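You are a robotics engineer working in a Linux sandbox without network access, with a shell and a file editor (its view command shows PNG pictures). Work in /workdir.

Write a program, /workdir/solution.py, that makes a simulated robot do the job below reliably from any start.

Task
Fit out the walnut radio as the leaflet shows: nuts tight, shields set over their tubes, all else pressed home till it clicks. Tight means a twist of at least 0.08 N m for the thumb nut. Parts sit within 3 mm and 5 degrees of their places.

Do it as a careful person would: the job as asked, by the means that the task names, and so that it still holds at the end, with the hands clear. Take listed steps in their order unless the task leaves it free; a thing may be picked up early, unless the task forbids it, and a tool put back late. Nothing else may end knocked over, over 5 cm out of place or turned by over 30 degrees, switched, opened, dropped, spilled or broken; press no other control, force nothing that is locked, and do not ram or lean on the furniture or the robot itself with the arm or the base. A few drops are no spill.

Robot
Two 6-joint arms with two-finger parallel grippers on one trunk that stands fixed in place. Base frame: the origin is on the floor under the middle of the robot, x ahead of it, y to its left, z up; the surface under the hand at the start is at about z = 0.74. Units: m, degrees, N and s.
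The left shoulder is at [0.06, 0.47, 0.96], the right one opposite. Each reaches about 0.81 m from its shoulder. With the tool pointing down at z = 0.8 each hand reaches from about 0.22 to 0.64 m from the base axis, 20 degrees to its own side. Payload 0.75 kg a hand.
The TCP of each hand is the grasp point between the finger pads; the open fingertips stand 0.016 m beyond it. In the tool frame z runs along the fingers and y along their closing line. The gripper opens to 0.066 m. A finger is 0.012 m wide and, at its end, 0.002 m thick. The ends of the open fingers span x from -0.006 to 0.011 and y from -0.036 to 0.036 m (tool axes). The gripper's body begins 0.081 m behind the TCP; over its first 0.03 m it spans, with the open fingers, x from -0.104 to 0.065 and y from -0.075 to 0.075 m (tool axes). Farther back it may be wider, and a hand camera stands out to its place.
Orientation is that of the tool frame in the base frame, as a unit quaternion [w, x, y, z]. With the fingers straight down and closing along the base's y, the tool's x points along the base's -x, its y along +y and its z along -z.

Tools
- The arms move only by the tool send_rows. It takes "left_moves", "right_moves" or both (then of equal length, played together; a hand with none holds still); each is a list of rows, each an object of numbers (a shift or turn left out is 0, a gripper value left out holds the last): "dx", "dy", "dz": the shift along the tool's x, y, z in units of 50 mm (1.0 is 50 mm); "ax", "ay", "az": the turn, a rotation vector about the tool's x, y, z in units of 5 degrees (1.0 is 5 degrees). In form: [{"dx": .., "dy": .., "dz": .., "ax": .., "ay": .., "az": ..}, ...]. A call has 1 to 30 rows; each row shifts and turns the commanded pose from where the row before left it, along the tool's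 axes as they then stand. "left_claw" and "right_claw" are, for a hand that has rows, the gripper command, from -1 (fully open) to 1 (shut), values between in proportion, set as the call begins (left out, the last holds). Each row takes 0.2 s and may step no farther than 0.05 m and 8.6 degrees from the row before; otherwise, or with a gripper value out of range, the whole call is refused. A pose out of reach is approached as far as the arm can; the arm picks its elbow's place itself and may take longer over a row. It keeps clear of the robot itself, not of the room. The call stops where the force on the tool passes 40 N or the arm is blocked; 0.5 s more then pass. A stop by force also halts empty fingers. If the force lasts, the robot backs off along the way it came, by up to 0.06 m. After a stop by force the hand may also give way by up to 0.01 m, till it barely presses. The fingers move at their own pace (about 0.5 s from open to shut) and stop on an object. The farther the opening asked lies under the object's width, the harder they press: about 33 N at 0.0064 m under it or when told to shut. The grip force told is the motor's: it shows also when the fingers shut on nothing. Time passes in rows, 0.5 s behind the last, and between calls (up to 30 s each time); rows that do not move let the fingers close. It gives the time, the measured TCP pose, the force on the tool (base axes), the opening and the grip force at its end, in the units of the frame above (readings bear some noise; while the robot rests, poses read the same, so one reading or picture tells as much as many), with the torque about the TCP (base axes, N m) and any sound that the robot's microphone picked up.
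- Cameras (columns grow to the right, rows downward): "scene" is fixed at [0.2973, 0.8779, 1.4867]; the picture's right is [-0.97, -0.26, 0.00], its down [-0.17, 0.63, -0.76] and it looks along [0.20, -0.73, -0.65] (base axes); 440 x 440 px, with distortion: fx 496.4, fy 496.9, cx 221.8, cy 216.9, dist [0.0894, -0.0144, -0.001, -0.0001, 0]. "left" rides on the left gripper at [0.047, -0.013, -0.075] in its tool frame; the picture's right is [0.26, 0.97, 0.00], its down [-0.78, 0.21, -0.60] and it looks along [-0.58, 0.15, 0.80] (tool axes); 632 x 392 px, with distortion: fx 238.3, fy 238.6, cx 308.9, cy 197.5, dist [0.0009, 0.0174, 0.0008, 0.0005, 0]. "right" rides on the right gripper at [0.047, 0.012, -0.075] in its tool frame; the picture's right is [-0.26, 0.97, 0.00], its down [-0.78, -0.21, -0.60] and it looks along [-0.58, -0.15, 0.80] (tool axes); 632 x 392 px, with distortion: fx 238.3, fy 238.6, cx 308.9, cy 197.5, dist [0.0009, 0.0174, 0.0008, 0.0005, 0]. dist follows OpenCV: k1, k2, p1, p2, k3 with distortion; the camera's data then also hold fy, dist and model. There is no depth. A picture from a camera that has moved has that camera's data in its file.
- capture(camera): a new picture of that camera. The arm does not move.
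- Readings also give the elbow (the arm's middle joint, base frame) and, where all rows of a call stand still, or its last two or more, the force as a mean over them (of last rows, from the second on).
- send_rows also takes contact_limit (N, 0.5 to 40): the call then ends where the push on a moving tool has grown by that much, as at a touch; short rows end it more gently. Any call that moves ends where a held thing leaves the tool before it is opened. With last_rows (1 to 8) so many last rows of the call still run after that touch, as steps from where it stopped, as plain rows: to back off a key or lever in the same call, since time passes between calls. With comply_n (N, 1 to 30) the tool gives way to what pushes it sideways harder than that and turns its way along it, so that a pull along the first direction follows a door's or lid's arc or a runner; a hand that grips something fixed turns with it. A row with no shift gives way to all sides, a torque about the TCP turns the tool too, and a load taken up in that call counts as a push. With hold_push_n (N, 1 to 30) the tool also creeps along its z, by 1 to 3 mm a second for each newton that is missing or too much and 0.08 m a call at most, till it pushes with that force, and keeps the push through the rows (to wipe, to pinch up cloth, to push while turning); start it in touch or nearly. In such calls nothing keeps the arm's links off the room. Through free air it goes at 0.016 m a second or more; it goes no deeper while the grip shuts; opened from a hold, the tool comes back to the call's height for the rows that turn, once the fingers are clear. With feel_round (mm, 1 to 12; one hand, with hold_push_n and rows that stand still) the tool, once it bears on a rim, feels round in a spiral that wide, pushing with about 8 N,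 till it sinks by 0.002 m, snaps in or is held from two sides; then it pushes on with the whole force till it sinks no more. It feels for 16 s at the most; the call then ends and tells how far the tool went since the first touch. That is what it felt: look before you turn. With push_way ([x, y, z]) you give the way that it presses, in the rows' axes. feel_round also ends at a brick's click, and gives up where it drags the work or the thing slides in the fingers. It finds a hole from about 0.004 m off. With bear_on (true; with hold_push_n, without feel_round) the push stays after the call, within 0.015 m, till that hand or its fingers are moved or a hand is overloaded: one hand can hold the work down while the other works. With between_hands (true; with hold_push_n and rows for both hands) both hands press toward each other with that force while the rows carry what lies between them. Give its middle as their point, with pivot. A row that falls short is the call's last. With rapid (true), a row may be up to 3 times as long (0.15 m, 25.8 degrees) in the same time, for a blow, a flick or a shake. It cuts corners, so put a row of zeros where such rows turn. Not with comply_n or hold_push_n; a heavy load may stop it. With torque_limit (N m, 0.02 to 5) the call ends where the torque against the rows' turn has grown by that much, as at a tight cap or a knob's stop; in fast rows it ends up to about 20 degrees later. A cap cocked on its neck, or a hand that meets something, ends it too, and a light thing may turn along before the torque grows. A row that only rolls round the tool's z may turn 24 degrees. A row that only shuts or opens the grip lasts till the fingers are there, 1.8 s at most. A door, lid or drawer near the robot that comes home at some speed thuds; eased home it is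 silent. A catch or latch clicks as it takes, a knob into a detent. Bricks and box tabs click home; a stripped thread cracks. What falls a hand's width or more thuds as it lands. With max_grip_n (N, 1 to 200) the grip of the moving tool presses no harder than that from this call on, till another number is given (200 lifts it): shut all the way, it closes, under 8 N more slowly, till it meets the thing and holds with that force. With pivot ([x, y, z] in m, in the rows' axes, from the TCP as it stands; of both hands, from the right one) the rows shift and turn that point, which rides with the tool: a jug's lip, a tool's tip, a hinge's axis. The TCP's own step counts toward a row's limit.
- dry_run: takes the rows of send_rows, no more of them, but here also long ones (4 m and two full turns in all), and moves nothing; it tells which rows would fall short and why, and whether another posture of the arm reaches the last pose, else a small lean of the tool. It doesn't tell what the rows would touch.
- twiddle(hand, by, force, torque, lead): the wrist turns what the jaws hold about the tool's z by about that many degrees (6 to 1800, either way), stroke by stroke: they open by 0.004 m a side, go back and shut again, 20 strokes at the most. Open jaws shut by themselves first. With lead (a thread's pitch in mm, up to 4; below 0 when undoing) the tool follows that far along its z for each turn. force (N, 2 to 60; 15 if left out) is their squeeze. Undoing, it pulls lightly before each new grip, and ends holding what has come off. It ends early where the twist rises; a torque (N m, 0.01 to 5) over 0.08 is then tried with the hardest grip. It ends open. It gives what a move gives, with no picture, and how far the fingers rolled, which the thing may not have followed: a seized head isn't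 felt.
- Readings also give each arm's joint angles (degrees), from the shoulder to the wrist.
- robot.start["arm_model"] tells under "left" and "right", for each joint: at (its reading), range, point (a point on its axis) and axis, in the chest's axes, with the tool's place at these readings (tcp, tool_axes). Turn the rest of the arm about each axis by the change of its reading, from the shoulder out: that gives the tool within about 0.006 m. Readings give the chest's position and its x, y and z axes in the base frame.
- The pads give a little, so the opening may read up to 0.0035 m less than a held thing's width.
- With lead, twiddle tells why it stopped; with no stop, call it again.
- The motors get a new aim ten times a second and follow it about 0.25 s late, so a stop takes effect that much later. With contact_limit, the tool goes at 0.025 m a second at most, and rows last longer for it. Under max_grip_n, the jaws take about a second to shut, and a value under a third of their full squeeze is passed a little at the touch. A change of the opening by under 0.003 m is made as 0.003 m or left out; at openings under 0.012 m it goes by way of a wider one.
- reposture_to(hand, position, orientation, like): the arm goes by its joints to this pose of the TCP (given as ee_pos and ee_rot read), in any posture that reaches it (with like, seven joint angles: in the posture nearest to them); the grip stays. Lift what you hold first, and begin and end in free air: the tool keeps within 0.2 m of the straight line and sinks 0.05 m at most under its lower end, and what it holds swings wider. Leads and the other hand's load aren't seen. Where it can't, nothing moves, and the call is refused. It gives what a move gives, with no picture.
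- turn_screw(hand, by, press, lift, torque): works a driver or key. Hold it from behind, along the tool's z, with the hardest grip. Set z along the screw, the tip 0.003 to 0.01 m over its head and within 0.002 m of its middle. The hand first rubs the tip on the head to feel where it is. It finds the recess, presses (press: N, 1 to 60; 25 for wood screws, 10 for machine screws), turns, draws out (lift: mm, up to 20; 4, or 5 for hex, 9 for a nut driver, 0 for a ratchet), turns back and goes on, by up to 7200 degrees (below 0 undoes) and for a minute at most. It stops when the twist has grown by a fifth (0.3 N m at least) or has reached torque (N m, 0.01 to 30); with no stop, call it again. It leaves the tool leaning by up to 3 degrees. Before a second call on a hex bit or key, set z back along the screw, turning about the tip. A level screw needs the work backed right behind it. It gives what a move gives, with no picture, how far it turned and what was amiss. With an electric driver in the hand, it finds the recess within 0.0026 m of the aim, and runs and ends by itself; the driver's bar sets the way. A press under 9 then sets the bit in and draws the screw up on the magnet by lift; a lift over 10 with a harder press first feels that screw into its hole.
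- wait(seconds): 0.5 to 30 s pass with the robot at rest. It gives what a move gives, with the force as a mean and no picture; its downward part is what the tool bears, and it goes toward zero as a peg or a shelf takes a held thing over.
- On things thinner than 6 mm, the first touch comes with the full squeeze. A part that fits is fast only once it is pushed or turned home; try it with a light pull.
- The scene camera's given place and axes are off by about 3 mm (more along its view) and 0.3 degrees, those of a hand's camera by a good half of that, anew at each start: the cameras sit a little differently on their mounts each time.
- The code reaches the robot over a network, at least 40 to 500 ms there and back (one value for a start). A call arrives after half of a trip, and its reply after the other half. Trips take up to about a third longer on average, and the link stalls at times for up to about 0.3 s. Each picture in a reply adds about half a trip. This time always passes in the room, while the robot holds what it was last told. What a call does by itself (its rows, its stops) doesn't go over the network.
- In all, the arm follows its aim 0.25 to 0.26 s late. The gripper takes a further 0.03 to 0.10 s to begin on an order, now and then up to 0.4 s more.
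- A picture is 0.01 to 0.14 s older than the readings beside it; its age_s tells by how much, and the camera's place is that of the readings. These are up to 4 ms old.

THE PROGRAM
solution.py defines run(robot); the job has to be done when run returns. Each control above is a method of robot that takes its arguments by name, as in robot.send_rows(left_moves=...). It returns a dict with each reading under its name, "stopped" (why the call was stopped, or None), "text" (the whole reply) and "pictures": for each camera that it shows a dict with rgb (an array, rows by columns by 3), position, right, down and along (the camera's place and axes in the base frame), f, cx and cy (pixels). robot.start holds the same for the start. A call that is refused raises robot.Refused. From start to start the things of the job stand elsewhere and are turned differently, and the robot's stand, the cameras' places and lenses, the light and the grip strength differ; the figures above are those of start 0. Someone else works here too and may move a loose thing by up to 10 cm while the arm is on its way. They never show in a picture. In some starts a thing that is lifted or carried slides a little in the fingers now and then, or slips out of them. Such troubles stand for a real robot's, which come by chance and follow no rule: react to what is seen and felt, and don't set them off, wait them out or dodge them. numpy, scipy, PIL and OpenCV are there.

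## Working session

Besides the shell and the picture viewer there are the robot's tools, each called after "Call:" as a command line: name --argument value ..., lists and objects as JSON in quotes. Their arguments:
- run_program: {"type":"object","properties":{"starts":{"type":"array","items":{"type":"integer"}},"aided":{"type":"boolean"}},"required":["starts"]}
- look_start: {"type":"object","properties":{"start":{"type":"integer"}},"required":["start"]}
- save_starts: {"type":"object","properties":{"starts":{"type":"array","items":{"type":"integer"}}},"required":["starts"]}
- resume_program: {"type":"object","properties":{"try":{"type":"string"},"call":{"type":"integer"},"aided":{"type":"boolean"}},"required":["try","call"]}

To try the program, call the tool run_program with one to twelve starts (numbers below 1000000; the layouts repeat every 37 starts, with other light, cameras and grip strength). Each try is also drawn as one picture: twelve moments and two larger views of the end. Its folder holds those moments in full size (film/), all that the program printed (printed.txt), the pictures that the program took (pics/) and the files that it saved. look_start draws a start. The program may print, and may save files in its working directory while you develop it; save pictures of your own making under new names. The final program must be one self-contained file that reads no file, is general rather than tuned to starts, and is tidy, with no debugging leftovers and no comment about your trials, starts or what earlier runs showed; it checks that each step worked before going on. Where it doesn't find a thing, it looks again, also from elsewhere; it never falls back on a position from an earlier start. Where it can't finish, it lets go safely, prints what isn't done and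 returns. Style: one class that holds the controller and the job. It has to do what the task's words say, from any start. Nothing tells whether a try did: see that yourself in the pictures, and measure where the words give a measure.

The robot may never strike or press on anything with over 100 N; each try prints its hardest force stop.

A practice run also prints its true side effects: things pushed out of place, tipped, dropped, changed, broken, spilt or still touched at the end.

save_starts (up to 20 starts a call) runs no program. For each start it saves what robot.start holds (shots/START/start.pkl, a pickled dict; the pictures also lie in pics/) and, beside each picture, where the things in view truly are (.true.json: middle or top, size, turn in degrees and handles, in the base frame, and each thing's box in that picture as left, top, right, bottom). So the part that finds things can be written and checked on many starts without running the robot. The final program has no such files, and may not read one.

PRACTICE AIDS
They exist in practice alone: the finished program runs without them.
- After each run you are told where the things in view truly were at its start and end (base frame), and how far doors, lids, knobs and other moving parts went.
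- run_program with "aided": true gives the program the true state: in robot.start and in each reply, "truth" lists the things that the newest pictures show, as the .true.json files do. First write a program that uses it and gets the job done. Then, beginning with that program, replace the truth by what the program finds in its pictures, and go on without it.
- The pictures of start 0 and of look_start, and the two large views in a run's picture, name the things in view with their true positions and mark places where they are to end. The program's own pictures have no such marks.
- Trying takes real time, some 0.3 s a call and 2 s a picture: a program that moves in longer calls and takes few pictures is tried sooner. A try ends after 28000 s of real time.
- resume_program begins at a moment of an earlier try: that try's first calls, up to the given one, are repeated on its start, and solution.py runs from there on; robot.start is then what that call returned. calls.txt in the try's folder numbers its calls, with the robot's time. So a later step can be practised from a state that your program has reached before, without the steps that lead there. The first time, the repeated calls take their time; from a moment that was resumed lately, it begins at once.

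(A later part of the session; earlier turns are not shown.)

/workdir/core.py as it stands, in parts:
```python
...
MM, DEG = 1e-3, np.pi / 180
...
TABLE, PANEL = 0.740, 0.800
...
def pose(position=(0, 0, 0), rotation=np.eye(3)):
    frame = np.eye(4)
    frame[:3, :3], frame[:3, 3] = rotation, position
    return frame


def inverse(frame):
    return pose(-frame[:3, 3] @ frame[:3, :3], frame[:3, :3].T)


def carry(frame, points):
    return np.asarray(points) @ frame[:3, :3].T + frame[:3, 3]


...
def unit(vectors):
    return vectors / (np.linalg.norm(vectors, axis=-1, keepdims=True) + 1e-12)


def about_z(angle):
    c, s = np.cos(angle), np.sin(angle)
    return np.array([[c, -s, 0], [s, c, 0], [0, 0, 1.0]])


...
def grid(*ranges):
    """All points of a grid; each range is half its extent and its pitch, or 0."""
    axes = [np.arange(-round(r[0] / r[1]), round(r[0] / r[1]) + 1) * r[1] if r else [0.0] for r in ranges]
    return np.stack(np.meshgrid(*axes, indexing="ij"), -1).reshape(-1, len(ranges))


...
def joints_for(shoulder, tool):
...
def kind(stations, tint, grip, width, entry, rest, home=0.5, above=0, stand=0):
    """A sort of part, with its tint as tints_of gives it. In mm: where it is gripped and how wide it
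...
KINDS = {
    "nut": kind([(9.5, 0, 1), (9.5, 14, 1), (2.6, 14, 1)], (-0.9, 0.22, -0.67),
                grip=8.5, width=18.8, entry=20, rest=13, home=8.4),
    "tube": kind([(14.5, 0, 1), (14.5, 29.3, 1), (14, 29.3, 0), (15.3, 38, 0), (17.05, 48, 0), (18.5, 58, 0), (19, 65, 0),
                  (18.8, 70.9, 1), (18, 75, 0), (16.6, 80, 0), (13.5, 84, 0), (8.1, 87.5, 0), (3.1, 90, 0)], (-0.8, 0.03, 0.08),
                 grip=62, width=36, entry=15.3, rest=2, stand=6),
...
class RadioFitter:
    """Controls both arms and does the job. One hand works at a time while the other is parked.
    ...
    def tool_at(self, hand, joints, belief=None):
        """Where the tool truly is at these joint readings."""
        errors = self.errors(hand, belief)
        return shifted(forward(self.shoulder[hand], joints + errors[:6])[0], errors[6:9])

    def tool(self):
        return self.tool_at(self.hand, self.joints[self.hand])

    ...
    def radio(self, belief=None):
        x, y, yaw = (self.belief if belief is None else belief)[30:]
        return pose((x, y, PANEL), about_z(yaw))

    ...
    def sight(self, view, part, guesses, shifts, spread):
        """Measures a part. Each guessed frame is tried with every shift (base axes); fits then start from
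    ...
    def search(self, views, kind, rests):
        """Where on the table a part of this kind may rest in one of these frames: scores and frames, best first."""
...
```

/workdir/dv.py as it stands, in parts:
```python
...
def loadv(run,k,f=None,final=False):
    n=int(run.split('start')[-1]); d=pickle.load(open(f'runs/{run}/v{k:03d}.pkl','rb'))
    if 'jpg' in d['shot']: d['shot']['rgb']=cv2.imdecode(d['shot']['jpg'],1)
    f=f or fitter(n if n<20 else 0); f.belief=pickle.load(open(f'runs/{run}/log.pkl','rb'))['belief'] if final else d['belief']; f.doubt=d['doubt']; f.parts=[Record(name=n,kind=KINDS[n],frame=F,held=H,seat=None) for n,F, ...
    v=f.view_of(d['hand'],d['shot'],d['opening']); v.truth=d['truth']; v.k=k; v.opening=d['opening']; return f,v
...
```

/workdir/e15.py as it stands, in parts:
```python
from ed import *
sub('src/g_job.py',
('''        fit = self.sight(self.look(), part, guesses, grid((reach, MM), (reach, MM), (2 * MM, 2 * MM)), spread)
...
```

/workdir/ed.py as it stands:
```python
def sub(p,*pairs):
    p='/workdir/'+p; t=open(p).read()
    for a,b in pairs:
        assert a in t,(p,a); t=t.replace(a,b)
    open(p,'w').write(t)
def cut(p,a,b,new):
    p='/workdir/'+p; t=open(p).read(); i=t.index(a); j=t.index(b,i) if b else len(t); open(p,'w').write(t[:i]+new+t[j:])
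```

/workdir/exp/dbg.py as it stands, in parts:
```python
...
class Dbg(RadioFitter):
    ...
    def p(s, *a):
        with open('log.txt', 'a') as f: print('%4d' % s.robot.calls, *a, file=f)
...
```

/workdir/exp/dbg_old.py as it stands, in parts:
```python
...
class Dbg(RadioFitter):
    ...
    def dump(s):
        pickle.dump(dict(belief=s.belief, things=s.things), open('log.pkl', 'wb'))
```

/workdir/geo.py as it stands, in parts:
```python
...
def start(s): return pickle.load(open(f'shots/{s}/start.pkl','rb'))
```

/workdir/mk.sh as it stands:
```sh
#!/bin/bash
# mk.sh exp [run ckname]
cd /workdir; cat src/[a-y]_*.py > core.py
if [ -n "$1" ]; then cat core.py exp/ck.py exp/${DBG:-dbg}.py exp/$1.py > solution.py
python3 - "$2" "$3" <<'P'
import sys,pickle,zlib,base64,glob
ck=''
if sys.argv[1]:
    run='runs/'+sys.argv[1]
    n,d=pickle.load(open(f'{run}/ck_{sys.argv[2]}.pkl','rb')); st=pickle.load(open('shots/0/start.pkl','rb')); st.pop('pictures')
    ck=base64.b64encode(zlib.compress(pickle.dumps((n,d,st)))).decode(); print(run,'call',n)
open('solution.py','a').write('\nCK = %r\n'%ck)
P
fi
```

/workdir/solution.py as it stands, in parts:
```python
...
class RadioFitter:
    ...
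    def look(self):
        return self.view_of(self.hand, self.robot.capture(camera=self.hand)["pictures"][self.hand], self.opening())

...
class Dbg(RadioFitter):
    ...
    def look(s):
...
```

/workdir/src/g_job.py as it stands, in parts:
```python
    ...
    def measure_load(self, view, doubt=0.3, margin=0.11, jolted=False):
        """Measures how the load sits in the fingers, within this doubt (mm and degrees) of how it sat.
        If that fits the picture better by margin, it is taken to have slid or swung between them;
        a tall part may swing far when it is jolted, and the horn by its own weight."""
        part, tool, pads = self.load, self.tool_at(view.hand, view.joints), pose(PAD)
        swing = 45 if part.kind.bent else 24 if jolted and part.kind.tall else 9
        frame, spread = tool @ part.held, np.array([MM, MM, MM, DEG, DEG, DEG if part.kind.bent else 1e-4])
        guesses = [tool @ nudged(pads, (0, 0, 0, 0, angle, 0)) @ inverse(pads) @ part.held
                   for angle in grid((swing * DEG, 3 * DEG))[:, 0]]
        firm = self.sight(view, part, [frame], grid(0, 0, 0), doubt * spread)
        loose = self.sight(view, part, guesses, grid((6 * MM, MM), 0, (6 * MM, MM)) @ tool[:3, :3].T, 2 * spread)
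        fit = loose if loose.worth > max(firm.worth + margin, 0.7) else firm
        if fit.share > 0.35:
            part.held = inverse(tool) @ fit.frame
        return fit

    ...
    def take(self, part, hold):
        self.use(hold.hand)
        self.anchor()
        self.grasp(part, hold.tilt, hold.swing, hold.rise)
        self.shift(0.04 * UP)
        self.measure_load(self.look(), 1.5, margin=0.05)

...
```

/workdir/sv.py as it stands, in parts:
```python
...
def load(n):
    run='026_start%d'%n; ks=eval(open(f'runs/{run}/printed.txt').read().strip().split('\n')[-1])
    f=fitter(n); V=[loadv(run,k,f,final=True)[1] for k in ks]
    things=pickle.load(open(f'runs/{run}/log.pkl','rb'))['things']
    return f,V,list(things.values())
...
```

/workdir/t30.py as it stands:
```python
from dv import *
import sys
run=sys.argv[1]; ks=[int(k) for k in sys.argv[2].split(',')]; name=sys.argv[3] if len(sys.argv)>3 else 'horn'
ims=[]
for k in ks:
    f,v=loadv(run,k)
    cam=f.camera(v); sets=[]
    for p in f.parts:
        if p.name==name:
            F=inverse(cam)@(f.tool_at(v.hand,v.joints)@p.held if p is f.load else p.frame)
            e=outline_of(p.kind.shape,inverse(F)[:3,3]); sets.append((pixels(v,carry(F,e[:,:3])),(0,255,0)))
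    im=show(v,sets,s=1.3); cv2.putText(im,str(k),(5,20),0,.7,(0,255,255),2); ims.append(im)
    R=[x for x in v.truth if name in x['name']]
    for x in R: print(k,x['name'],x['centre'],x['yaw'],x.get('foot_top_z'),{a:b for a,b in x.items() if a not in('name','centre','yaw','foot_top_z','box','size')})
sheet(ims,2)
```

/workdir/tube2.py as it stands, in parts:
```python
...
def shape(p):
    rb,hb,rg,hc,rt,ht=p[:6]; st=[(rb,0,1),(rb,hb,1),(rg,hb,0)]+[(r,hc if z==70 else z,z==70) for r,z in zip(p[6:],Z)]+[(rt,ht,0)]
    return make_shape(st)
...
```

```bash
cd /workdir && cat > e16.py <<'E'
from ed import *
sub('src/g_job.py',
('''        loose = self.sight(view, part, guesses, grid((6 * MM, MM), 0, (6 * MM, MM)) @ tool[:3, :3].T, 2 * spread)
        fit = loose if loose.worth > max(firm.worth + margin, 0.7) else firm
''','''        for reach in (6 * MM, 22 * MM):
            loose = self.sight(view, part, guesses, grid((reach, MM), 0, (reach, MM)) @ tool[:3, :3].T, 2 * spread)
            if max(firm.worth, loose.worth) > 0.75:
                break
        fit = loose if loose.worth > max(firm.worth + margin, 0.7) else firm
'''))
E
python3 e16.py; ./mk.sh f1; cat > t42.py <<'E'
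from dv import *
import re,sys,glob,os
for run in sys.argv[1:]:
  for d in sorted(glob.glob(f'runs/{run}_*')):
    r=os.path.basename(d)
    for l in open(d+'/log.txt'):
        m=re.search(r' v(\d+) (.*) HELD w(-?[\d.]+) .*\| w(-?[\d.]+)',l)
        if m and max(float(m[3]),float(m[4]))<=0.75:
            f,v=loadv(r,int(m[1])); p=f.load
            if p is None: continue
            T=f.tool_at(v.hand,v.joints); F0=T@p.held; t=time.time(); fit=f.measure_load(v); F=T@p.held
            tr=[x for x in v.truth if x['name'].endswith(p.name) and np.hypot(*(np.array(x['centre'][:2])-carry(F0,p.kind.shape.middle)[:2]))<.03]
            print(r,m[1],p.name,m[3],m[4],'now %.2f'%fit.worth,'d',((F-F0)[:3,3]*1e3).round(1),'zerr before/after',[(round((F0[2,3]-x['foot_top_z'][0])*1e3,1),round((F[2,3]-x['foot_top_z'][0])*1e3,1)) for x in tr],'%.1fs'%(time.time()-t),flush=True)
E
(timeout 570 python3 t42.py 044 > o1.txt 2>&1 & timeout 570 python3 t42.py 040 > o2.txt 2>&1; wait; cat o1.txt o2.txt | sed 's/np.float64//g' | cut -c1-150)
```

```text
044_start75 170 dial 0.69 0.74 now 0.68 d [ 0.2  0.3 -0. ] zerr before/after [((0.7), (0.7))] 0.5s
044_start75 172 dial 0.57 0.69 now 0.57 d [-0.1  0.1  0.2] zerr before/after [((0.6), (0.8))] 0.6s
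044_start75 179 knob 0.69 0.75 now 0.68 d [-0.  0. -0.] zerr before/after [((2.4), (2.4))] 0.4s
044_start75 180 knob 0.67 0.71 now 0.66 d [ 0. -0. -0.] zerr before/after [((2.7), (2.7))] 0.4s
044_start75 187 knob 0.68 0.74 now 0.66 d [-0.2 -0.1  0.2] zerr before/after [((0.4), (0.6))] 0.4s
044_start75 188 knob 0.70 0.73 now 0.67 d [-0.1 -0.   0.1] zerr before/after [((0.3), (0.4))] 0.4s
044_start78 163 knob 0.72 0.75 now 0.70 d [-0.  -0.1 -0. ] zerr before/after [((0.3), (0.2))] 0.7s
044_start78 171 knob 0.55 0.73 now 0.71 d [-0.7 -0.5  1.6] zerr before/after [((-1.3), (0.2))] 0.2s
044_start79 73 tube 0.68 0.70 now 0.68 d [ 0.2 -0.2 -0.2] zerr before/after [((-0.4), (-0.6))] 0.8s
044_start79 144 dial 0.73 0.75 now 0.74 d [-0.1  0.1 -0.1] zerr before/after [((0.0), (-0.1))] 0.2s
044_start79 145 dial 0.63 0.64 now 0.63 d [ 0.  -0.   0.1] zerr before/after [((-0.2), (-0.1))] 0.6s
044_start79 146 dial 0.52 0.54 now 0.53 d [ 0.5 -0.2  0.1] zerr before/after [((-0.2), (-0.1))] 0.4s
044_start79 147 dial 0.51 0.62 now 0.53 d [ 0.1 -0.1 -0.2] zerr before/after [((-0.5), (-0.7))] 0.3s
044_start79 155 dial 0.74 0.74 now 0.74 d [-0.  0. -0.] zerr before/after [((0.5), (0.4))] 0.3s
044_start79 156 dial 0.59 0.65 now 0.59 d [0.3 0.3 0.1] zerr before/after [((0.0), (0.1))] 0.3s
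044_start79 163 knob 0.74 0.74 now 0.73 d [-0.1 -0.1 -0. ] zerr before/after [((-0.1), (-0.1))] 0.2s
044_start79 172 knob 0.67 0.71 now 0.67 d [-0.1  0.   0.2] zerr before/after [((-0.4), (-0.2))] 0.2s
044_start79 174 knob 0.73 0.73 now 0.71 d [-0.1 -0.   0.1] zerr before/after [((-0.4), (-0.2))] 0.2s
044_start79 207 horn 0.74 0.74 now 0.74 d [-0.1 -0.1  0.9] zerr before/after [((5.2), (6.1))] 4.9s
044_start79 209 horn 0.73 0.73 now 0.73 d [-0. -0.  0.] zerr before/after [((2.3), (2.3))] 4.8s
044_start79 210 horn 0.73 0.72 now 0.73 d [-0.2  0.   0. ] zerr before/after [((3.1), (3.2))] 5.0s
044_start79 211 horn 0.60 0.68 now 0.60 d [-0.2 -0.1  0.1] zerr before/after [((2.4), (2.4))] 3.5s
044_start82 158 dial 0.54 0.71 now 0.56 d [ 0.1  0.2 -0.1] zerr before/after [((1.2), (1.2))] 0.3s
044_start83 106 shield 0.50 0.62 now 1.17 d [ -0.    0.2 -14.3] zerr before/after [((14.9), (0.6))] 0.6s
044_start83 107 shield 0.48 0.59 now 1.19 d [  0.1  -0.  -14.5] zerr before/after [((15.4), (1.0))] 0.5s
044_start83 108 shield 0.46 0.59 now 1.14 d [  0.1  -0.  -14.5] zerr before/after [((14.5), (-0.0))] 1.0s
044_start83 109 shield 0.46 0.63 now 1.20 d [ -0.4   0.8 -14.7] zerr before/after [((15.9), (1.2))] 0.8s
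044_start83 110 shield 0.44 0.62 now 1.18 d [ -0.9   1.  -14.6] zerr before/after [((16.0), (1.4))] 0.8s
044_start83 111 shield 0.47 0.64 now 1.17 d [ -0.9   1.  -14.7] zerr before/after [((15.5), (0.9))] 0.6s
044_start83 112 shield 0.46 0.66 now 1.18 d [ -0.8   0.9 -14.7] zerr before/after [((15.2), (0.5))] 0.7s
044_start83 113 shield 0.40 0.63 now 1.18 d [ -1.8   2.6 -14.5] zerr before/after [((16.6), (2.0))] 0.6s
044_start83 114 shield 0.40 0.65 now 1.19 d [ -1.8   2.5 -14.6] zerr before/after [((15.7), (1.1))] 0.7s
044_start83 115 shield 0.38 0.52 now 1.13 d [ -1.1   2.  -14.6] zerr before/after [((14.5), (-0.1))] 0.6s
044_start83 186 dial 0.61 0.62 now 0.60 d [0.2 0.  0. ] zerr before/after [((-0.3), (-0.3))] 0.3s
044_start85 158 dial 0.71 0.73 now 0.70 d [-0.  -0.   0.1] zerr before/after [((0.6), (0.7))] 0.4s
044_start86 99 tube 0.65 0.72 now 0.65 d [ 0.2 -0.3 -0.6] zerr before/after [((0.4), (-0.2))] 0.8s
044_start86 180 dial 0.69 0.72 now 0.69 d [-0.1 -0.   0.1] zerr before/after [((-0.5), (-0.4))] 0.6s
044_start86 181 dial 0.54 0.61 now 0.54 d [ 0.1 -0.1  0.1] zerr before/after [((-0.2), (-0.1))] 0.6s
044_start86 183 dial 0.71 0.71 now 0.71 d [ 0.1 -0.1  0.2] zerr before/after [((0.1), (0.3))] 0.7s
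044_start86 191 knob 0.69 0.75 now 0.69 d [-0.  -0.1  0.1] zerr before/after [((-0.0), (0.1))] 0.6s
044_start87 143 dial 0.74 0.75 now 0.74 d [-0.  -0.  -0.1] zerr before/after [((0.3), (0.3))] 0.5s
044_start87 153 dial 0.66 0.69 now 0.67 d [ 0.1 -0.1  0.3] zerr before/after [((0.2), (0.5))] 0.4s
044_start87 163 knob 0.71 0.72 now 0.70 d [-0.1 -0.3  0. ] zerr before/after [((-0.1), (-0.1))] 0.4s
044_start88 154 dial 0.74 0.73 now 0.74 d [ 0.  -0.1  0.1] zerr before/after [((-0.0), (0.1))] 0.4s
044_start88 155 dial 0.73 0.73 now 0.72 d [-0.   0.  -0.1] zerr before/after [((-0.1), (-0.2))] 0.5s
044_start88 156 dial 0.69 0.74 now 0.70 d [ 0.2  0.1 -0.1] zerr before/after [((-0.3), (-0.4))] 0.5s
044_start88 157 dial 0.69 0.73 now 0.67 d [0.2 0.2 0.1] zerr before/after [((-0.2), (-0.1))] 0.5s
044_start89 170 dial 0.70 0.73 now 0.70 d [-0.1 -0.2  0.2] zerr before/after [((1.0), (1.2))] 0.5s
044_start90 145 dial 0.74 0.74 now 0.73 d [-0.  -0.   0.1] zerr before/after [((0.2), (0.3))] 0.5s
044_start90 147 dial 0.58 0.73 now 0.71 d [-0.8  1.1  0.3] zerr before/after [((-0.1), (0.2))] 0.5s
044_start90 153 dial 0.69 0.69 now 0.69 d [-0.1  0.  -0.1] zerr before/after [((0.6), (0.6))] 0.5s
044_start90 154 dial 0.68 0.71 now 0.67 d [-0.  0. -0.] zerr before/after [((-0.3), (-0.3))] 0.5s
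044_start90 155 dial 0.73 0.73 now 0.74 d [ 0.1 -0.  -0. ] zerr before/after [((0.2), (0.2))] 0.5s
044_start90 195 horn 0.57 0.73 now 0.72 d [-1.8 -0.4  0.1] zerr before/after [] 3.8s
044_start91 170 dial 0.65 0.64 now 0.67 d [0.  0.1 0.2] zerr before/after [((0.2), (0.3))] 0.3s
044_start91 177 knob 0.74 0.74 now 0.73 d [ 0.1 -0.   0. ] zerr before/after [((0.7), (0.7))] 0.2s
040_start43 72 tube 0.70 0.73 now 0.70 d [ 0.1 -0.2  0.1] zerr before/after [((0.1), (0.1))] 0.6s
040_start43 144 dial 0.63 0.72 now 0.63 d [-0.1 -0.1 -0. ] zerr before/after [((0.7), (0.6))] 0.3s
040_start43 145 dial 0.71 0.72 now 0.69 d [ 0.1  0.1 -0. ] zerr before/after [((0.2), (0.2))] 0.3s
040_start43 146 dial 0.63 0.63 now 0.62 d [0.  0.1 0. ] zerr before/after [((0.7), (0.7))] 0.3s
040_start43 152 dial 0.72 0.72 now 0.73 d [0.1 0.3 0.1] zerr before/after [((1.2), (1.3))] 0.3s
040_start43 155 dial 0.61 0.59 now 0.59 d [0.2 0.2 0. ] zerr before/after [((0.6), (0.7))] 0.3s
040_start43 162 knob 0.66 0.67 now 0.67 d [-0.  -0.1 -0. ] zerr before/after [((1.5), (1.4))] 0.2s
040_start43 191 horn 0.62 0.67 now 0.62 d [ 0.1 -0.1  0. ] zerr before/after [] 3.8s
040_start45 147 dial 0.65 0.70 now 0.64 d [-0.1 -0.1  0.1] zerr before/after [((0.5), (0.5))] 0.4s
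040_start45 156 dial 0.66 0.72 now 0.67 d [0.3 0.4 0.2] zerr before/after [((0.0), (0.3))] 0.5s
040_start45 192 horn 0.56 0.71 now 0.56 d [-0.1  0.4  0.1] zerr before/after [] 5.4s
040_start55 168 dial 0.60 0.66 now 0.60 d [-0.  -0.   0.1] zerr before/after [((1.0), (1.1))] 0.5s
040_start55 169 dial 0.75 0.75 now 0.76 d [-0.1 -0.  -0.1] zerr before/after [((0.8), (0.7))] 0.2s
040_start55 197 driver 0.74 0.75 now 0.74 d [-0.3 -0.1  0.1] zerr before/after [((0.3), (0.4))] 0.2s
040_start55 206 horn 0.62 0.71 now 0.62 d [-0.1 -0.1 -0.1] zerr before/after [] 5.7s
040_start56 145 dial 0.69 0.73 now 0.68 d [-0.1  0.1  0. ] zerr before/after [((0.0), (0.0))] 0.9s
040_start56 146 dial 0.67 0.68 now 0.66 d [-0.  -0.1  0.1] zerr before/after [((0.2), (0.3))] 0.9s
040_start56 155 dial 0.72 0.72 now 0.72 d [ 0.1  0.  -0.1] zerr before/after [((0.6), (0.6))] 0.9s
040_start56 156 dial 0.69 0.66 now 0.68 d [-0.1 -0.1  0.2] zerr before/after [((0.7), (0.9))] 0.5s
040_start7 168 dial 0.68 0.72 now 0.67 d [ 0.  -0.1  0.1] zerr before/after [((0.4), (0.5))] 0.4s
040_start7 171 dial 0.67 0.75 now 0.67 d [0.1 0.2 0. ] zerr before/after [((0.5), (0.5))] 0.3s
040_start7 178 knob 0.66 0.72 now 0.65 d [-0.1 -0.2  0.1] zerr before/after [((0.1), (0.1))] 0.4s
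040_start7 179 knob 0.74 0.75 now 0.71 d [-0.1 -0.1  0. ] zerr before/after [((0.4), (0.4))] 0.6s
040_start74 144 dial 0.74 0.64 now 0.73 d [ 0.1 -0.1 -0.1] zerr before/after [((-0.4), (-0.5))] 0.7s
040_start74 145 dial 0.74 0.74 now 0.73 d [ 0.4 -0.1  0.1] zerr before/after [((-0.1), (-0.0))] 0.5s
040_start74 146 dial 0.73 0.75 now 0.73 d [ 0.1 -0.  -0.1] zerr before/after [((-0.1), (-0.2))] 0.7s
040_start74 147 dial 0.73 0.74 now 0.73 d [ 0.1 -0.   0. ] zerr before/after [((0.0), (0.0))] 0.8s
040_start74 155 dial 0.75 0.75 now 0.75 d [ 0.  0. -0.] zerr before/after [((1.0), (1.0))] 0.4s
040_start74 156 dial 0.66 0.70 now 0.67 d [ 0.2  0.  -0.1] zerr before/after [((2.0), (1.9))] 0.3s
040_start76 64 tube 0.72 0.73 now 0.73 d [ 0.1 -0.1 -0. ] zerr before/after [((0.6), (0.6))] 0.7s
040_start76 73 tube 0.69 0.74 now 0.70 d [ 0.  -0.1 -0. ] zerr before/after [((0.9), (0.9))] 0.7s
040_start76 156 dial 0.65 0.74 now 0.63 d [0.2 0.5 0.5] zerr before/after [((0.5), (0.9))] 0.3s
040_start77 148 dial 0.70 0.74 now 0.71 d [ 0.1  0.  -0.3] zerr before/after [((0.8), (0.5))] 0.5s
040_start77 149 dial 0.73 0.72 now 0.72 d [0.1 0.  0. ] zerr before/after [((0.5), (0.5))] 0.6s
040_start77 151 dial 0.69 0.72 now 0.70 d [ 0.  -0.1  0. ] zerr before/after [((0.3), (0.3))] 0.6s
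040_start77 158 dial 0.73 0.73 now 0.73 d [-0.1  0.   0. ] zerr before/after [((0.1), (0.1))] 0.5s
040_start80 145 dial 0.67 0.75 now 0.66 d [ 0. -0.  0.] zerr before/after [((0.3), (0.3))] 0.8s
040_start80 146 dial 0.72 0.71 now 0.71 d [ 0.1  0.1 -0. ] zerr before/after [((0.2), (0.2))] 0.7s
040_start80 147 dial 0.70 0.71 now 0.70 d [0.1 0.1 0. ] zerr before/after [((0.5), (0.5))] 0.5s
040_start80 168 dial 0.71 0.72 now 0.71 d [-0.  -0.1  0. ] zerr before/after [((0.3), (0.4))] 0.3s
040_start80 169 dial 0.64 0.64 now 0.63 d [ 0.  -0.1 -0. ] zerr before/after [((0.6), (0.6))] 0.3s
040_start80 170 dial 0.65 0.67 now 0.65 d [-0.1  0.   0.2] zerr before/after [((0.5), (0.6))] 0.3s
040_start80 177 knob 0.71 0.75 now 0.69 d [-0.1 -0.1  0.1] zerr before/after [((0.8), (1.0))] 0.2s
040_start80 207 horn 0.59 0.74 now 0.74 d [0.3 1.2 0.5] zerr before/after [((2.1), (2.6))] 3.9s
```

```bash
cd /workdir && cat > t43.py <<'E'
from core import *
import re,sys,glob,os,pickle
f=RadioFitter(Record(start=pickle.load(open('shots/0/start.pkl','rb'))))
for run in sys.argv[1:]:
  for d in sorted(glob.glob(f'runs/{run}_*')):
    out=[]
    for path in sorted(glob.glob(d+'/v*.pkl')):
        D=pickle.load(open(path,'rb'))
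        for n,F,H in D.get('ps',[]):
            if H is None or n=='horn': continue
            s=D['shot']; read=pose(s['position'],Rotation.from_matrix(np.array([s['right'],s['down'],s['along']]).T).as_matrix())
            q=joints_for(f.shoulder[D['hand']],read@inverse(f.mount[D['hand']])); F0=f.tool_at(D['hand'],q,D['belief'])@H
            m=carry(F0,KINDS[n].shape.middle)
            for x in D['truth']:
                if x['name'].endswith(n) and np.linalg.norm(np.array(x['centre'])-m)<.025:
                    e=(np.array(x['centre'])-m)*1e3
                    if abs(e[2])>3.5 or (x.get('tilt',0)>5 and F0[2,2]>.999): out.append('%s %s %.0f t%s'%(path[-7:-4],n[:3],e[2],x.get('tilt')))
    print(os.path.basename(d),'; '.join(out))
E
python3 t43.py 039 040 044 | cut -c1-330
```

```text
039_start2 
039_start38 079 tub 9 t2; 175 kno 4 t28
039_start41 
039_start42 
039_start43 177 kno 2 t23
039_start45 
039_start46 
039_start48 165 kno 1 t6
039_start49 
039_start7 098 shi -4 t0; 199 dri -7 t1
039_start76 079 tub 7 t1; 080 tub 6 t1
039_start81 044 nut -9 t0
040_start43 059 tub 5 t1; 105 shi -5 t1
040_start45 
040_start50 
040_start54 079 tub 4 t1; 080 tub 6 t0
040_start55 
040_start56 107 shi -6 t1
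040_start7 180 kno 0 t7
040_start74 
040_start76 079 tub 5 t1; 080 tub 5 t1; 081 tub 6 t1; 183 kno -0 t8
040_start77 130 gre 4 t1
040_start80 059 tub 4 t1
040_start84 098 shi -10 t3; 155 dia -4 t2
044_start75 079 tub 6 t1; 080 tub 6 t1; 081 tub 6 t1; 082 tub 6 t7
044_start78 060 tub 4 t1
044_start79 117 yel 4 t1
044_start82 079 tub 7 t1; 080 tub 7 t1; 081 tub 7 t1; 082 tub 7 t3
044_start83 106 shi -15 t1; 107 shi -14 t0; 108 shi -15 t0; 109 shi -15 t1; 110 shi -15 t1; 111 shi -15 t1; 112 shi -15 t1; 113 shi -15 t3; 114 shi -15 t2; 115 shi -15 t2; 151 gre 5 t1
044_start85 080 tub 5 t0
044_start86 061 tub 4 t1
044_start87 080 tub 4 t0
044_start88 
044_start89 
044_start90 
044_start91 074 tub 4 t0
```

```bash
cd /workdir && for r in 044_start75 044_start82 040_start76; do grep -E " v0?(76|77|78|79|80|81|82) |TAKE tube" runs/$r/log.txt | grep -v panel | cut -c1-200 | head -12; echo; done; python3 t30.py 044_start75 77,78,79,81 tube >/dev/null
```

```text
 243 TAKE tube left [477. 244. 746.] cost 4.6 tilt 40 swing 45 rise 0
 277 TAKE tube left [546. 238. 746.] cost 3.1 tilt 28 swing -30 rise 0
 311 TAKE tube left [552. 313. 746.] cost 2.4 tilt 20 swing 0 rise 0
 314  v76 tube  w0.83 sc0.50 sh0.61 d[-1.8 -1.4 -0.2] lean[-0.3  0.2]
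 316  v77 tube  w0.85 sc0.53 sh0.58 d[ 0.2 -0.   0.4] lean[-0.7  0.2]
 321  v78 tube HELD w0.94 sc0.58 sh0.76 d[ 0.5  0.7 -0.1] lean[-0.9 -0.4] | w0.99 sc0.61 sh0.78 d[ 3.   0.5 -6.9] lean[ 1.3 -0.9]
 321 ## slid v78 tube -2,8,2
 323  v79 tube HELD w0.89 sc0.58 sh0.62 d[0.1 0.3 0. ] lean[-0.3  0.2] | w0.89 sc0.56 sh0.63 d[-1.6  1.1  4.3] lean[-1.4  1. ]
 325  v80 tube HELD w0.87 sc0.60 sh0.57 d[-0.1  0.2  0.1] lean[-0.3 -0.2] | w0.93 sc0.58 sh0.68 d[-1.9  1.1  4.1] lean[ 1.  -1.6]
 327  v81 tube HELD w0.79 sc0.53 sh0.54 d[-0.2 -0.2  0. ] lean[-0.  -0.1] | w0.87 sc0.53 sh0.66 d[-2.2  0.9  5.2] lean[ 0.4 -0.3]
 333  v82 tube HELD w0.54 sc0.38 sh0.38 d[-0.2 -0.1 -0.3] lean[-0.2 -0.4] | w0.85 sc0.54 sh0.60 d[ 3.7 -3.5  5.2] lean[-5.9  4.2]
 333 ## slid v82 tube 2,-5,-7

 244 TAKE tube left [429. 250. 746.] cost 4.7 tilt 40 swing 45 rise 0
 275 TAKE tube left [498. 247. 746.] cost 3.2 tilt 28 swing 30 rise 0
 304 TAKE tube left [501. 322. 746.] cost 2.6 tilt 20 swing 0 rise 0
 307  v76 tube  w0.82 sc0.51 sh0.62 d[-3.3 -1.  -0.2] lean[-0.   0.7]
 309  v77 tube  w0.80 sc0.53 sh0.56 d[ 1.3  0.3 -1.3] lean[-0.4  0.8]
 314  v78 tube HELD w0.90 sc0.56 sh0.65 d[-1.2 -0.6  0.4] lean[0.1 1.6] | w0.98 sc0.61 sh0.71 d[ 1.2 -0.9 -5.7] lean[1.6 0.8]
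 314 ## slid v78 tube -1,6,2
 316  v79 tube HELD w0.87 sc0.55 sh0.61 d[0.1 0.2 0. ] lean[-0.3  0.2] | w0.87 sc0.55 sh0.63 d[0.1 0.3 0.1] lean[-0.3  0.2]
 318  v80 tube HELD w0.85 sc0.58 sh0.55 d[-0.2 -0.3  0. ] lean[-0.1  0. ] | w0.89 sc0.54 sh0.63 d[-2.1  0.7  4.3] lean[ 0.7 -0.3]
 320  v81 tube HELD w0.84 sc0.55 sh0.57 d[-0.2  0.2  0.1] lean[ 0.  -0.1] | w0.93 sc0.54 sh0.71 d[-2.3  1.2  6.8] lean[-2.1  1.3]
 329  v82 tube HELD w0.56 sc0.37 sh0.42 d[-0.9  0.1 -0. ] lean[-1.4  0.6] | w1.02 sc0.66 sh0.66 d[-6.1  4.7  4.9] lean[ 1.3 -2.4]
 329 ## slid v82 tube 1,-6,4

 244 TAKE tube left [393. 349. 746.] cost 4.9 tilt 40 swing -45 rise 0
 274 TAKE tube left [459. 334. 746.] cost 4.0 tilt 32 swing -45 rise 0
 303 TAKE tube left [444. 265. 746.] cost 2.8 tilt 20 swing -15 rise 0
 306  v76 tube  w0.85 sc0.55 sh0.68 d[-3.9  4.  -0.1] lean[0.3 0.2]
 308  v77 tube  w0.77 sc0.53 sh0.49 d[ 1.2 -0.7 -1. ] lean[0.2 0.4]
 313  v78 tube HELD w0.78 sc0.49 sh0.60 d[-0.2  0.7  1. ] lean[0.3 0.5] | w0.88 sc0.58 sh0.62 d[ 2.  -0.2 -4.7] lean[ 0.9 -0.4]
 313 ## slid v78 tube -1,5,1
 315  v79 tube HELD w0.76 sc0.52 sh0.56 d[ 0.1  0.1 -0.1] lean[-0.2  0.4] | w0.84 sc0.53 sh0.70 d[-2.1  0.7  5.3] lean[-1.9  1. ]
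 317  v80 tube HELD w0.73 sc0.52 sh0.47 d[-0.1 -0.1  0. ] lean[-0.2 -0.5] | w0.82 sc0.53 sh0.64 d[-1.6  0.5  3.6] lean[ 0.6 -1.2]
 319  v81 tube HELD w0.69 sc0.49 sh0.44 d[-0.2 -0.1 -0.1] lean[ 0.  -0.1] | w0.81 sc0.50 sh0.66 d[-1.9  0.7  3.9] lean[ 0.9 -0.3]
 319 ## slid v81 tube -1,-4,1
 324  v82 tube HELD w0.74 sc0.48 sh0.52 d[-0.6  0.2  0.4] lean[-0.2  0.2] | w0.84 sc0.55 sh0.59 d[ 0.2 -0.2  1.9] lean[-3.1  1.4]
```

View /workdir/v/a.png

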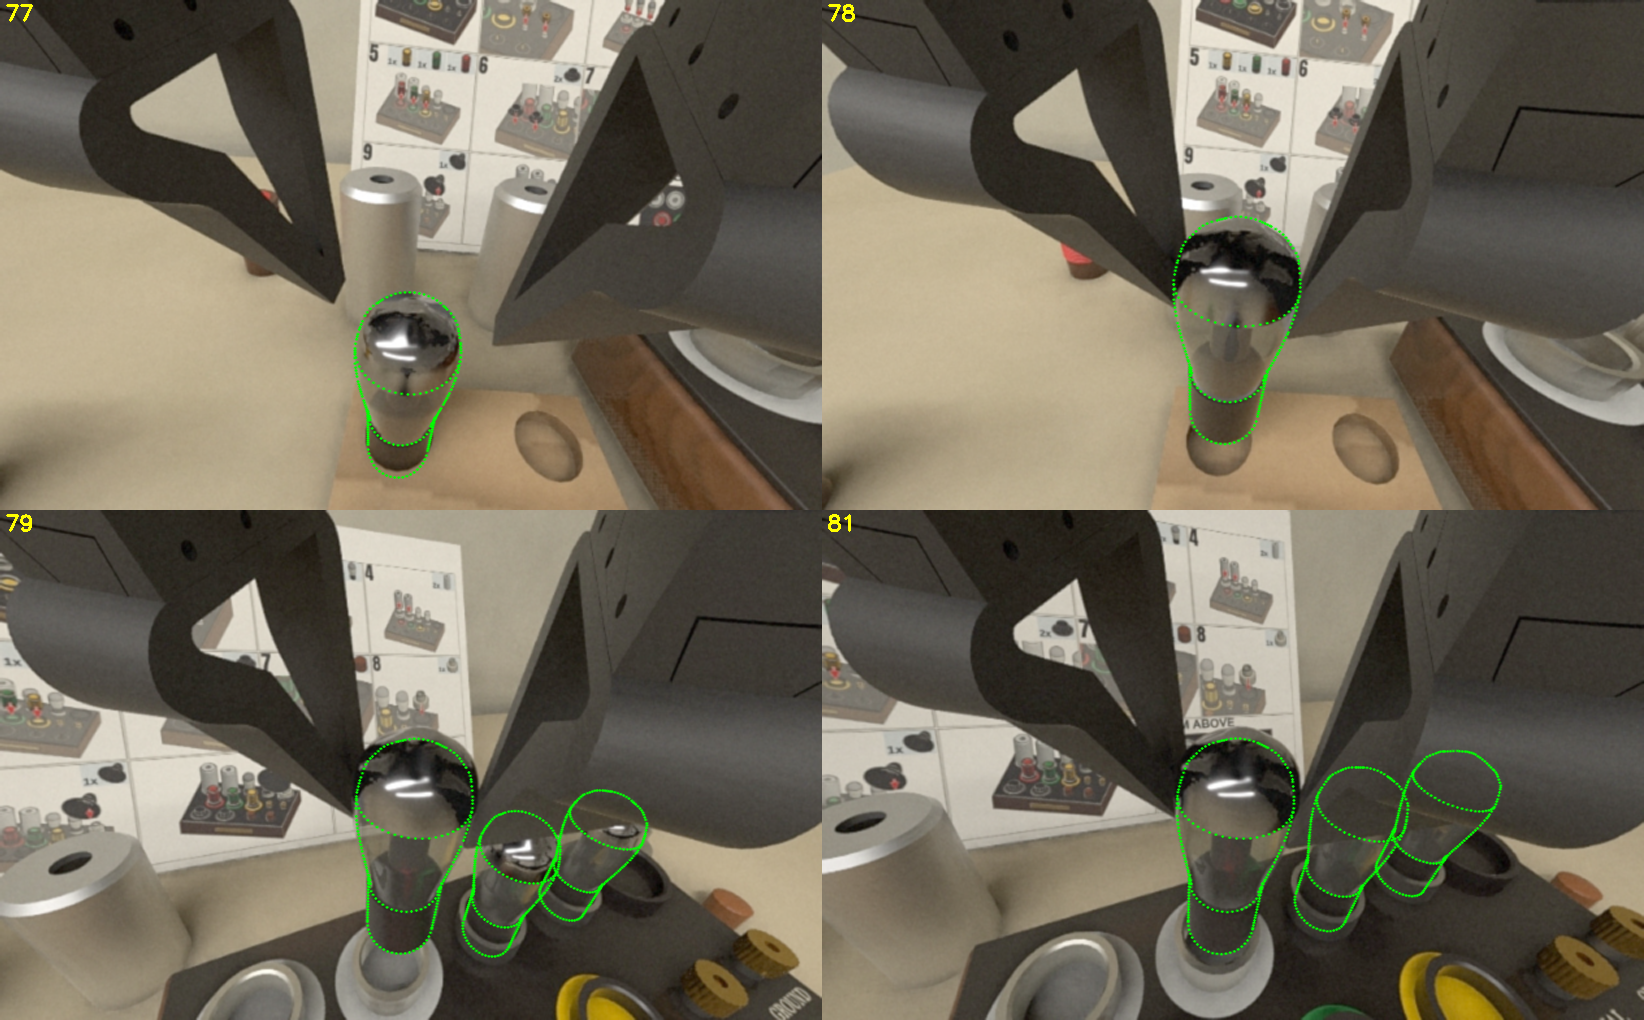

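```bash
cd /workdir && cat > t44.py <<'E'
# collect tube hold sequences: take view + following approach views
from dv import *
import re,sys,glob,os
seqs=[]
for run in ('037','039','040','044'):
  for d in sorted(glob.glob(f'runs/{run}_*')):
    r=os.path.basename(d); cur=None
    if not os.path.exists(d+'/v060.pkl'): continue
    for l in open(d+'/log.txt'):
        if 'TAKE' in l: cur=[] if 'TAKE tube' in l else None; tilt=l.split('tilt')[1].split()[0]
        m=re.search(r' v(\d+) tube HELD',l)
        if cur is not None and m and int(m[1]) not in cur: cur.append(int(m[1]))
        if cur is not None and ('pushed' in l or 'set down' in l):
            if len(cur)==4: seqs.append((r,int(tilt),cur))
            cur=None
print(len(seqs)); pickle.dump(seqs,open('tubeseq.pkl','wb'))
E
python3 t44.py; cat > t45.py <<'E'
from dv import *
import core,sys
from multiprocessing import Pool
cv2.setNumThreads(1)
seqs=pickle.load(open('tubeseq.pkl','rb'))
base=[(14.5, 0, 1), (14.5, 29.3, 1), (14, 29.3, 0), (15.3, 38, 0), (17.05, 48, 0), (18.5, 58, 0), (19, 65, 0),(18.8, 70.9, 1), (18, 75, 0), (16.6, 80, 0), (13.5, 84, 0), (8.1, 87.5, 0), (3.1, 90, 0)]
orig=core.outline_of
def variant(name):
    core.outline_of=orig
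    if 'cut' in name:
        h=float(name.split('cut')[1][:2])*MM
        core.outline_of=lambda sh,eye:(lambda e:e[e[:,2]<h] if abs(sh.height-.09)<1e-3 else e)(orig(sh,eye))
    return 0.11 if 'm11' in name else 0.05
def one(a):
    name,(r,tilt,ks)=a; mg=variant(name); H=None; out=[]
    for i,k in enumerate(ks):
        f,v=loadv(r,k); p=f.load
        if H is not None: p.held=H
        if i==0: f.measure_load(v,1.5,margin=mg)
        else: f.measure_load(v)
        H=p.held; T=f.tool_at(v.hand,v.joints); m=carry(T@H,p.kind.shape.middle)
        tr=[x for x in v.truth if x['name'].endswith('tube') and np.linalg.norm(np.array(x['centre'])-m)<.03]
    if not tr: return [np.nan]*4
    R=[x for x in v.truth if 'walnut' in x['name']]
    e=(np.array(tr[0]['centre'])-m)*1e3; hd=unit(-T[:2,0]*1.0)
    return [e[:2]@hd,e[2],np.degrees((T@H)[:2,2]@hd),tr[0].get('tilt',0)]
if __name__=='__main__':
  with Pool(2) as P:
    for name in sys.argv[1:]:
        t=time.time(); E=np.array(P.map(one,[(name,s) for s in seqs])); np.save(f'tube_{name}.npy',E)
        print(name,'mean',np.nanmean(E,0).round(2),'sd',np.nanstd(E,0).round(2),'|z|>3:',(np.abs(E[:,1])>3).sum(),'|x-med|>2:',(np.abs(E[:,0]-np.nanmedian(E[:,0]))>2).sum(),'%.0fs'%(time.time()-t),flush=True)
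E
export OMP_NUM_THREADS=1 OPENBLAS_NUM_THREADS=1; timeout 575 python3 t45.py base m11 cut72 cut80
```

```text
194
base mean [-0.73  0.28  0.1   1.41] sd [4.67 0.79 0.31 0.56] |z|>3: 2 |x-med|>2: 111 82s
m11 mean [-0.7   0.24  0.08  1.41] sd [4.65 0.67 0.41 0.56] |z|>3: 1 |x-med|>2: 111 81s
cut72 mean [-1.35  1.15  0.58  1.41] sd [4.65 1.2  1.04 0.56] |z|>3: 15 |x-med|>2: 108 95s
cut80 mean [-1.37  1.17  0.6   1.41] sd [4.64 1.2  1.05 0.56] |z|>3: 16 |x-med|>2: 105 95s
```

```bash
cd /workdir && python3 - <<'E'
import re
t=open('t45.py').read()
t=t.replace("    e=(np.array(tr[0]['centre'])-m)*1e3;","    if not R: return [np.nan]*4\n    F=f.radio()@inverse(pose((*R[0]['centre'][:2],PANEL),about_z((R[0]['yaw']+90)*DEG)))\n    e=(carry(F,tr[0]['centre'])-m)*1e3;")
t=t.replace("return 0.11 if 'm11' in name else 0.05","return float(name.split('m')[1][:2])/100 if name[0]=='m' else 0.05")
open('t45.py','w').write(t)
E
export OMP_NUM_THREADS=1 OPENBLAS_NUM_THREADS=1; timeout 575 python3 t45.py m05 m11 m16 m99; python3 - <<'E'
import numpy as np,pickle
s=pickle.load(open('/workdir/tubeseq.pkl','rb')); A=[np.load(f'/workdir/tube_{n}.npy') for n in ('m05','m11','m16','m99')]
for i,q in enumerate(s):
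    if max(np.abs(a[i,:2]).max() for a in A)>2.2: print(q[0],q[1],q[2][0],*[a[i,:3].round(1) for a in A])
E
```

```text
m05 mean [-1.55  0.28  0.1   1.41] sd [0.73 0.79 0.31 0.56] |z|>3: 2 |x-med|>2: 3 84s
m11 mean [-1.52  0.24  0.08  1.41] sd [0.69 0.67 0.41 0.56] |z|>3: 1 |x-med|>2: 3 81s
m16 mean [-1.51  0.23  0.06  1.41] sd [0.68 0.66 0.45 0.56] |z|>3: 1 |x-med|>2: 3 77s
m99 mean [-1.51  0.23  0.07  1.41] sd [0.68 0.66 0.45 0.56] |z|>3: 1 |x-med|>2: 3 74s
037_start1 12 110 [-2.3  0.4  0.1] [-2.3  0.4  0.1] [-2.3  0.4  0.1] [-2.3  0.4  0.1]
037_start16 24 69 [-2.4  1.6  0.4] [-2.4  1.6  0.4] [-2.4  1.6  0.4] [-2.4  1.6  0.4]
037_start16 12 87 [-3.   3.3  0.2] [-3.   3.3  0.2] [-3.   3.3  0.2] [-3.   3.3  0.2]
037_start47 36 71 [-2.3  0.7  0.4] [-2.3  0.7  0.4] [-2.3  0.7  0.4] [-2.3  0.7  0.4]
037_start47 28 81 [-2.3  1.1  0.1] [-2.3  1.1  0.1] [-2.3  1.1  0.1] [-2.3  1.1  0.1]
037_start52 52 59 [-2.7  0.6 -0.2] [-2.7  0.6 -0.2] [-2.7  0.6 -0.2] [-2.7  0.6 -0.2]
037_start52 24 86 [-2.5  1.6  0.3] [-2.5  1.6  0.3] [-2.5  1.6  0.3] [-2.5  1.6  0.3]
039_start38 40 60 [-2.2  0.2  0. ] [-3.8  1.8  1.6] [-3.8  1.8  1.6] [-3.8  1.8  1.6]
039_start38 12 87 [-2.8  0.5  0.1] [-2.8  0.5  0.1] [-2.8  0.5  0.1] [-2.8  0.5  0.1]
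039_start7 28 69 [-3.5  2.7  0.1] [-3.5  2.7  0.1] [-3.5  2.7  0.1] [-3.5  2.7  0.1]
039_start76 20 78 [-3.2  1.5 -0. ] [-3.2  1.5 -0. ] [-1.2 -0.1 -2.5] [-1.2 -0.1 -2.5]
040_start43 12 86 [-2.5  0.3  0.3] [-2.5  0.3  0.3] [-2.5  0.3  0.3] [-2.5  0.3  0.3]
040_start45 12 87 [-2.7  0.9 -0.2] [-2.7  0.9 -0.2] [-2.7  0.9 -0.2] [-2.7  0.9 -0.2]
040_start50 28 77 [-2.6  0.9 -0.3] [-2.6  0.9 -0.3] [-2.6  0.9 -0.3] [-2.6  0.9 -0.3]
040_start7 28 69 [-3.7  1.9 -0.2] [-3.7  1.9 -0.2] [-3.7  1.9 -0.2] [-3.7  1.9 -0.2]
040_start7 12 88 [-2.3 -1.1  0. ] [-2.3 -1.1  0. ] [-2.3 -1.1  0. ] [-2.3 -1.1  0. ]
040_start74 32 78 [-2.4  0.2 -0.1] [-2.4  0.2 -0.1] [-2.4  0.2 -0.1] [-2.4  0.2 -0.1]
040_start76 20 78 [-3.3  1.9  0.9] [-1.4  0.2 -1.7] [-1.4  0.2 -1.7] [-1.4  0.2 -1.7]
040_start77 56 61 [-3.2  0.9  0.4] [-3.2  0.9  0.4] [-3.2  0.9  0.4] [-3.2  0.9  0.4]
040_start84 24 80 [-2.5  1.4  0.1] [-2.5  1.4  0.1] [-2.5  1.4  0.1] [-2.5  1.4  0.1]
044_start75 20 78 [-4.9  6.1  0. ] [-0.3 -0.9 -2.4] [-0.3 -0.9 -2.4] [-0.3 -0.9 -2.4]
044_start79 36 69 [-2.8  0.5  0.5] [-2.8  0.5  0.5] [-2.8  0.5  0.5] [-2.8  0.5  0.5]
044_start82 20 78 [-3.1  1.7 -1.5] [-2.   0.  -2.2] [-2.   0.  -2.2] [-2.   0.  -2.2]
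044_start85 28 79 [-2.6  1.2  0.1] [-2.6  1.2  0.1] [-2.6  1.2  0.1] [-2.6  1.2  0.1]
044_start85 20 89 [-2.8  1.1 -0.2] [-2.8  1.1 -0.2] [-2.8  1.1 -0.2] [-2.8  1.1 -0.2]
044_start86 48 61 [-2.1  0.4  0. ] [-2.1  0.4  0. ] [-2.3  0.3 -0.2] [-2.3  0.3 -0.2]
044_start86 28 104 [-2.5  1.1 -0.1] [-2.5  1.1 -0.1] [-2.5  1.1 -0.1] [-2.5  1.1 -0.1]
044_start88 48 70 [-2.5  1.1  0.4] [-2.5  1.1  0.4] [-2.5  1.1  0.4] [-2.5  1.1  0.4]
044_start88 40 88 [-2.3  1.   0.7] [-2.3  1.   0.7] [-2.3  1.   0.7] [-2.3  1.   0.7]
044_start89 52 58 [-2.3  1.2  0.2] [-2.4  1.2  0.2] [-2.4  1.2  0.2] [-2.4  1.2  0.2]
```

```bash
cd /workdir && cat > t46.py <<'E'
from dv import *
import re,sys,glob,os
from multiprocessing import Pool
cv2.setNumThreads(1)
seqs=[]
for run in ('037','039','040','044'):
  for d in sorted(glob.glob(f'runs/{run}_*')):
    r=os.path.basename(d); cur=None
    if not os.path.exists(d+'/v060.pkl'): continue
    for l in open(d+'/log.txt'):
        if 'TAKE' in l: cur=[]; gain=None
        m=re.search(r' v(\d+) (.*) HELD w(-?[\d.]+) .*\| w(-?[\d.]+)',l)
        if cur is not None and m and int(m[1]) not in cur:
            if not cur: gain=float(m[4])-float(m[3]); name=m[2]
            cur.append(int(m[1]))
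        if cur is not None and ('pushed' in l or 'set down' in l):
            if len(cur)>=3 and name!='tube' and 0.035<gain<0.125: seqs.append((r,name,cur,gain))
            cur=None
def one(a):
    r,name,ks,gain=a; res=[]
    for mg in (0.05,0.11):
        H=None
        for i,k in enumerate(ks):
            f,v=loadv(r,k); p=f.load
            if H is not None: p.held=H
            f.measure_load(v,1.5,margin=mg) if i==0 else f.measure_load(v)
            H=p.held; T=f.tool_at(v.hand,v.joints); m=carry(T@H,p.kind.shape.middle)
        tr=[x for x in v.truth if x['name'].endswith(name) and np.linalg.norm(np.array(x['centre'])-m)<.03]; R=[x for x in v.truth if 'walnut' in x['name']]
        if not tr or not R: res.append(((T@H)[:3,3]*1e3).round(1)); continue
        F=f.radio()@inverse(pose((*R[0]['centre'][:2],PANEL),about_z((R[0]['yaw']+90)*DEG)))
        res.append(((carry(F,tr[0]['centre'])-m)*1e3+(1.7,0,0)).round(1))
    return r,name,ks[0],round(gain,2),res
if __name__=='__main__':
    with Pool(2) as P:
        for x in P.map(one,seqs): print(*x[:4],*x[4])
E
export OMP_NUM_THREADS=1 OPENBLAS_NUM_THREADS=1; timeout 570 python3 t46.py
```

```text
037_start1 dial 166 0.04 [-1.1 -0.2 -0.1] [-1.1 -0.2 -0.1]
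037_start1 driver 202 0.11 [556.8 -90.6 814. ] [556.7 -90.6 814. ]
037_start37 dial 153 0.12 [ 0.2  0.4 -0.4] [ 0.3  0.6 -0.6]
037_start37 driver 180 0.12 [606.1 -72.  814.8] [606.1 -72.  814.8]
039_start2 dial 144 0.06 [-0.6  0.  -0.6] [-0.6  0.  -0.5]
039_start7 knob 186 0.07 [-0.6  1.3 -1.3] [-1.2 -0.7  0.3]
040_start43 driver 178 0.09 [-0.3  0.2  0.2] [-0.3  0.2  0.2]
040_start54 dial 143 0.08 [-1.4 -1.1  0.7] [-1.1 -0.5 -0.1]
040_start55 driver 193 0.04 [-2.2 -0.9  0.7] [-2.2 -0.9  0.7]
040_start55 horn 202 0.09 [630.4 -68.6 851. ] [630.4 -68.3 851. ]
040_start7 knob 197 0.07 [-2.   0.1  0.5] [-2.   0.1  0.5]
040_start74 dial 152 0.11 [-0.4  0.7 -1. ] [-0.5  0.5 -0.8]
040_start80 driver 193 0.11 [-1.4 -1.4 -0.1] [-1.4 -1.4 -0.1]
```

```bash
cd /workdir && python3 - <<'E'
from ed import *
sub('src/g_job.py',("self.measure_load(self.look(), 1.5, margin=0.05)","self.measure_load(self.look(), doubt=1.5)"))
E
cat src/*.py > solution.py; wc solution.py; awk 'length>125{print FILENAME": "FNR": "length}' src/*.py; python3 -m pyflakes solution.py 2>&1 | head; python3 - <<'E'
import ast,re,collections
t=open('/workdir/solution.py').read(); tree=ast.parse(t)
names=[]
for n in ast.walk(tree):
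    if isinstance(n,(ast.FunctionDef,ast.ClassDef)): names.append(n.name)
for n in tree.body:
    if isinstance(n,ast.Assign):
        names+= [x.id for tg in n.targets for x in ast.walk(tg) if isinstance(x,ast.Name)]
names+=re.findall(r'self\.(\w+) =',t)
print([n for n in set(names) if len(re.findall(r'\b'+n+r'\b',t))<2])
print([l for l in t.split('\n') if re.search(r'truth|open\(|start \d|debug|pickle',l)])
E
```

```text
 1675 11305 90739 solution.py
src/c_vis.py: 148: 127
src/c_wshape.py: 32: 136
src/c_xkinds.py: 15: 128
src/c_xkinds.py: 26: 128
src/c_xkinds.py: 68: 129
src/d_cls.py: 211: 134
src/e_find.py: 18: 126
src/e_find.py: 63: 129
src/e_find.py: 85: 132
src/e_find.py: 88: 128
src/f_plan.py: 32: 139
src/f_plan.py: 33: 130
src/f_plan.py: 46: 126
src/f_plan.py: 121: 136
src/f_plan.py: 131: 131
src/f_plan.py: 171: 133
src/g_job.py: 186: 145
src/g_job.py: 208: 131
src/g_job.py: 300: 128
src/g_job.py: 305: 131
src/g_job.py: 334: 131
src/g_job.py: 343: 128
python3.13: No module named pyflakes
['__init__']
[]
```

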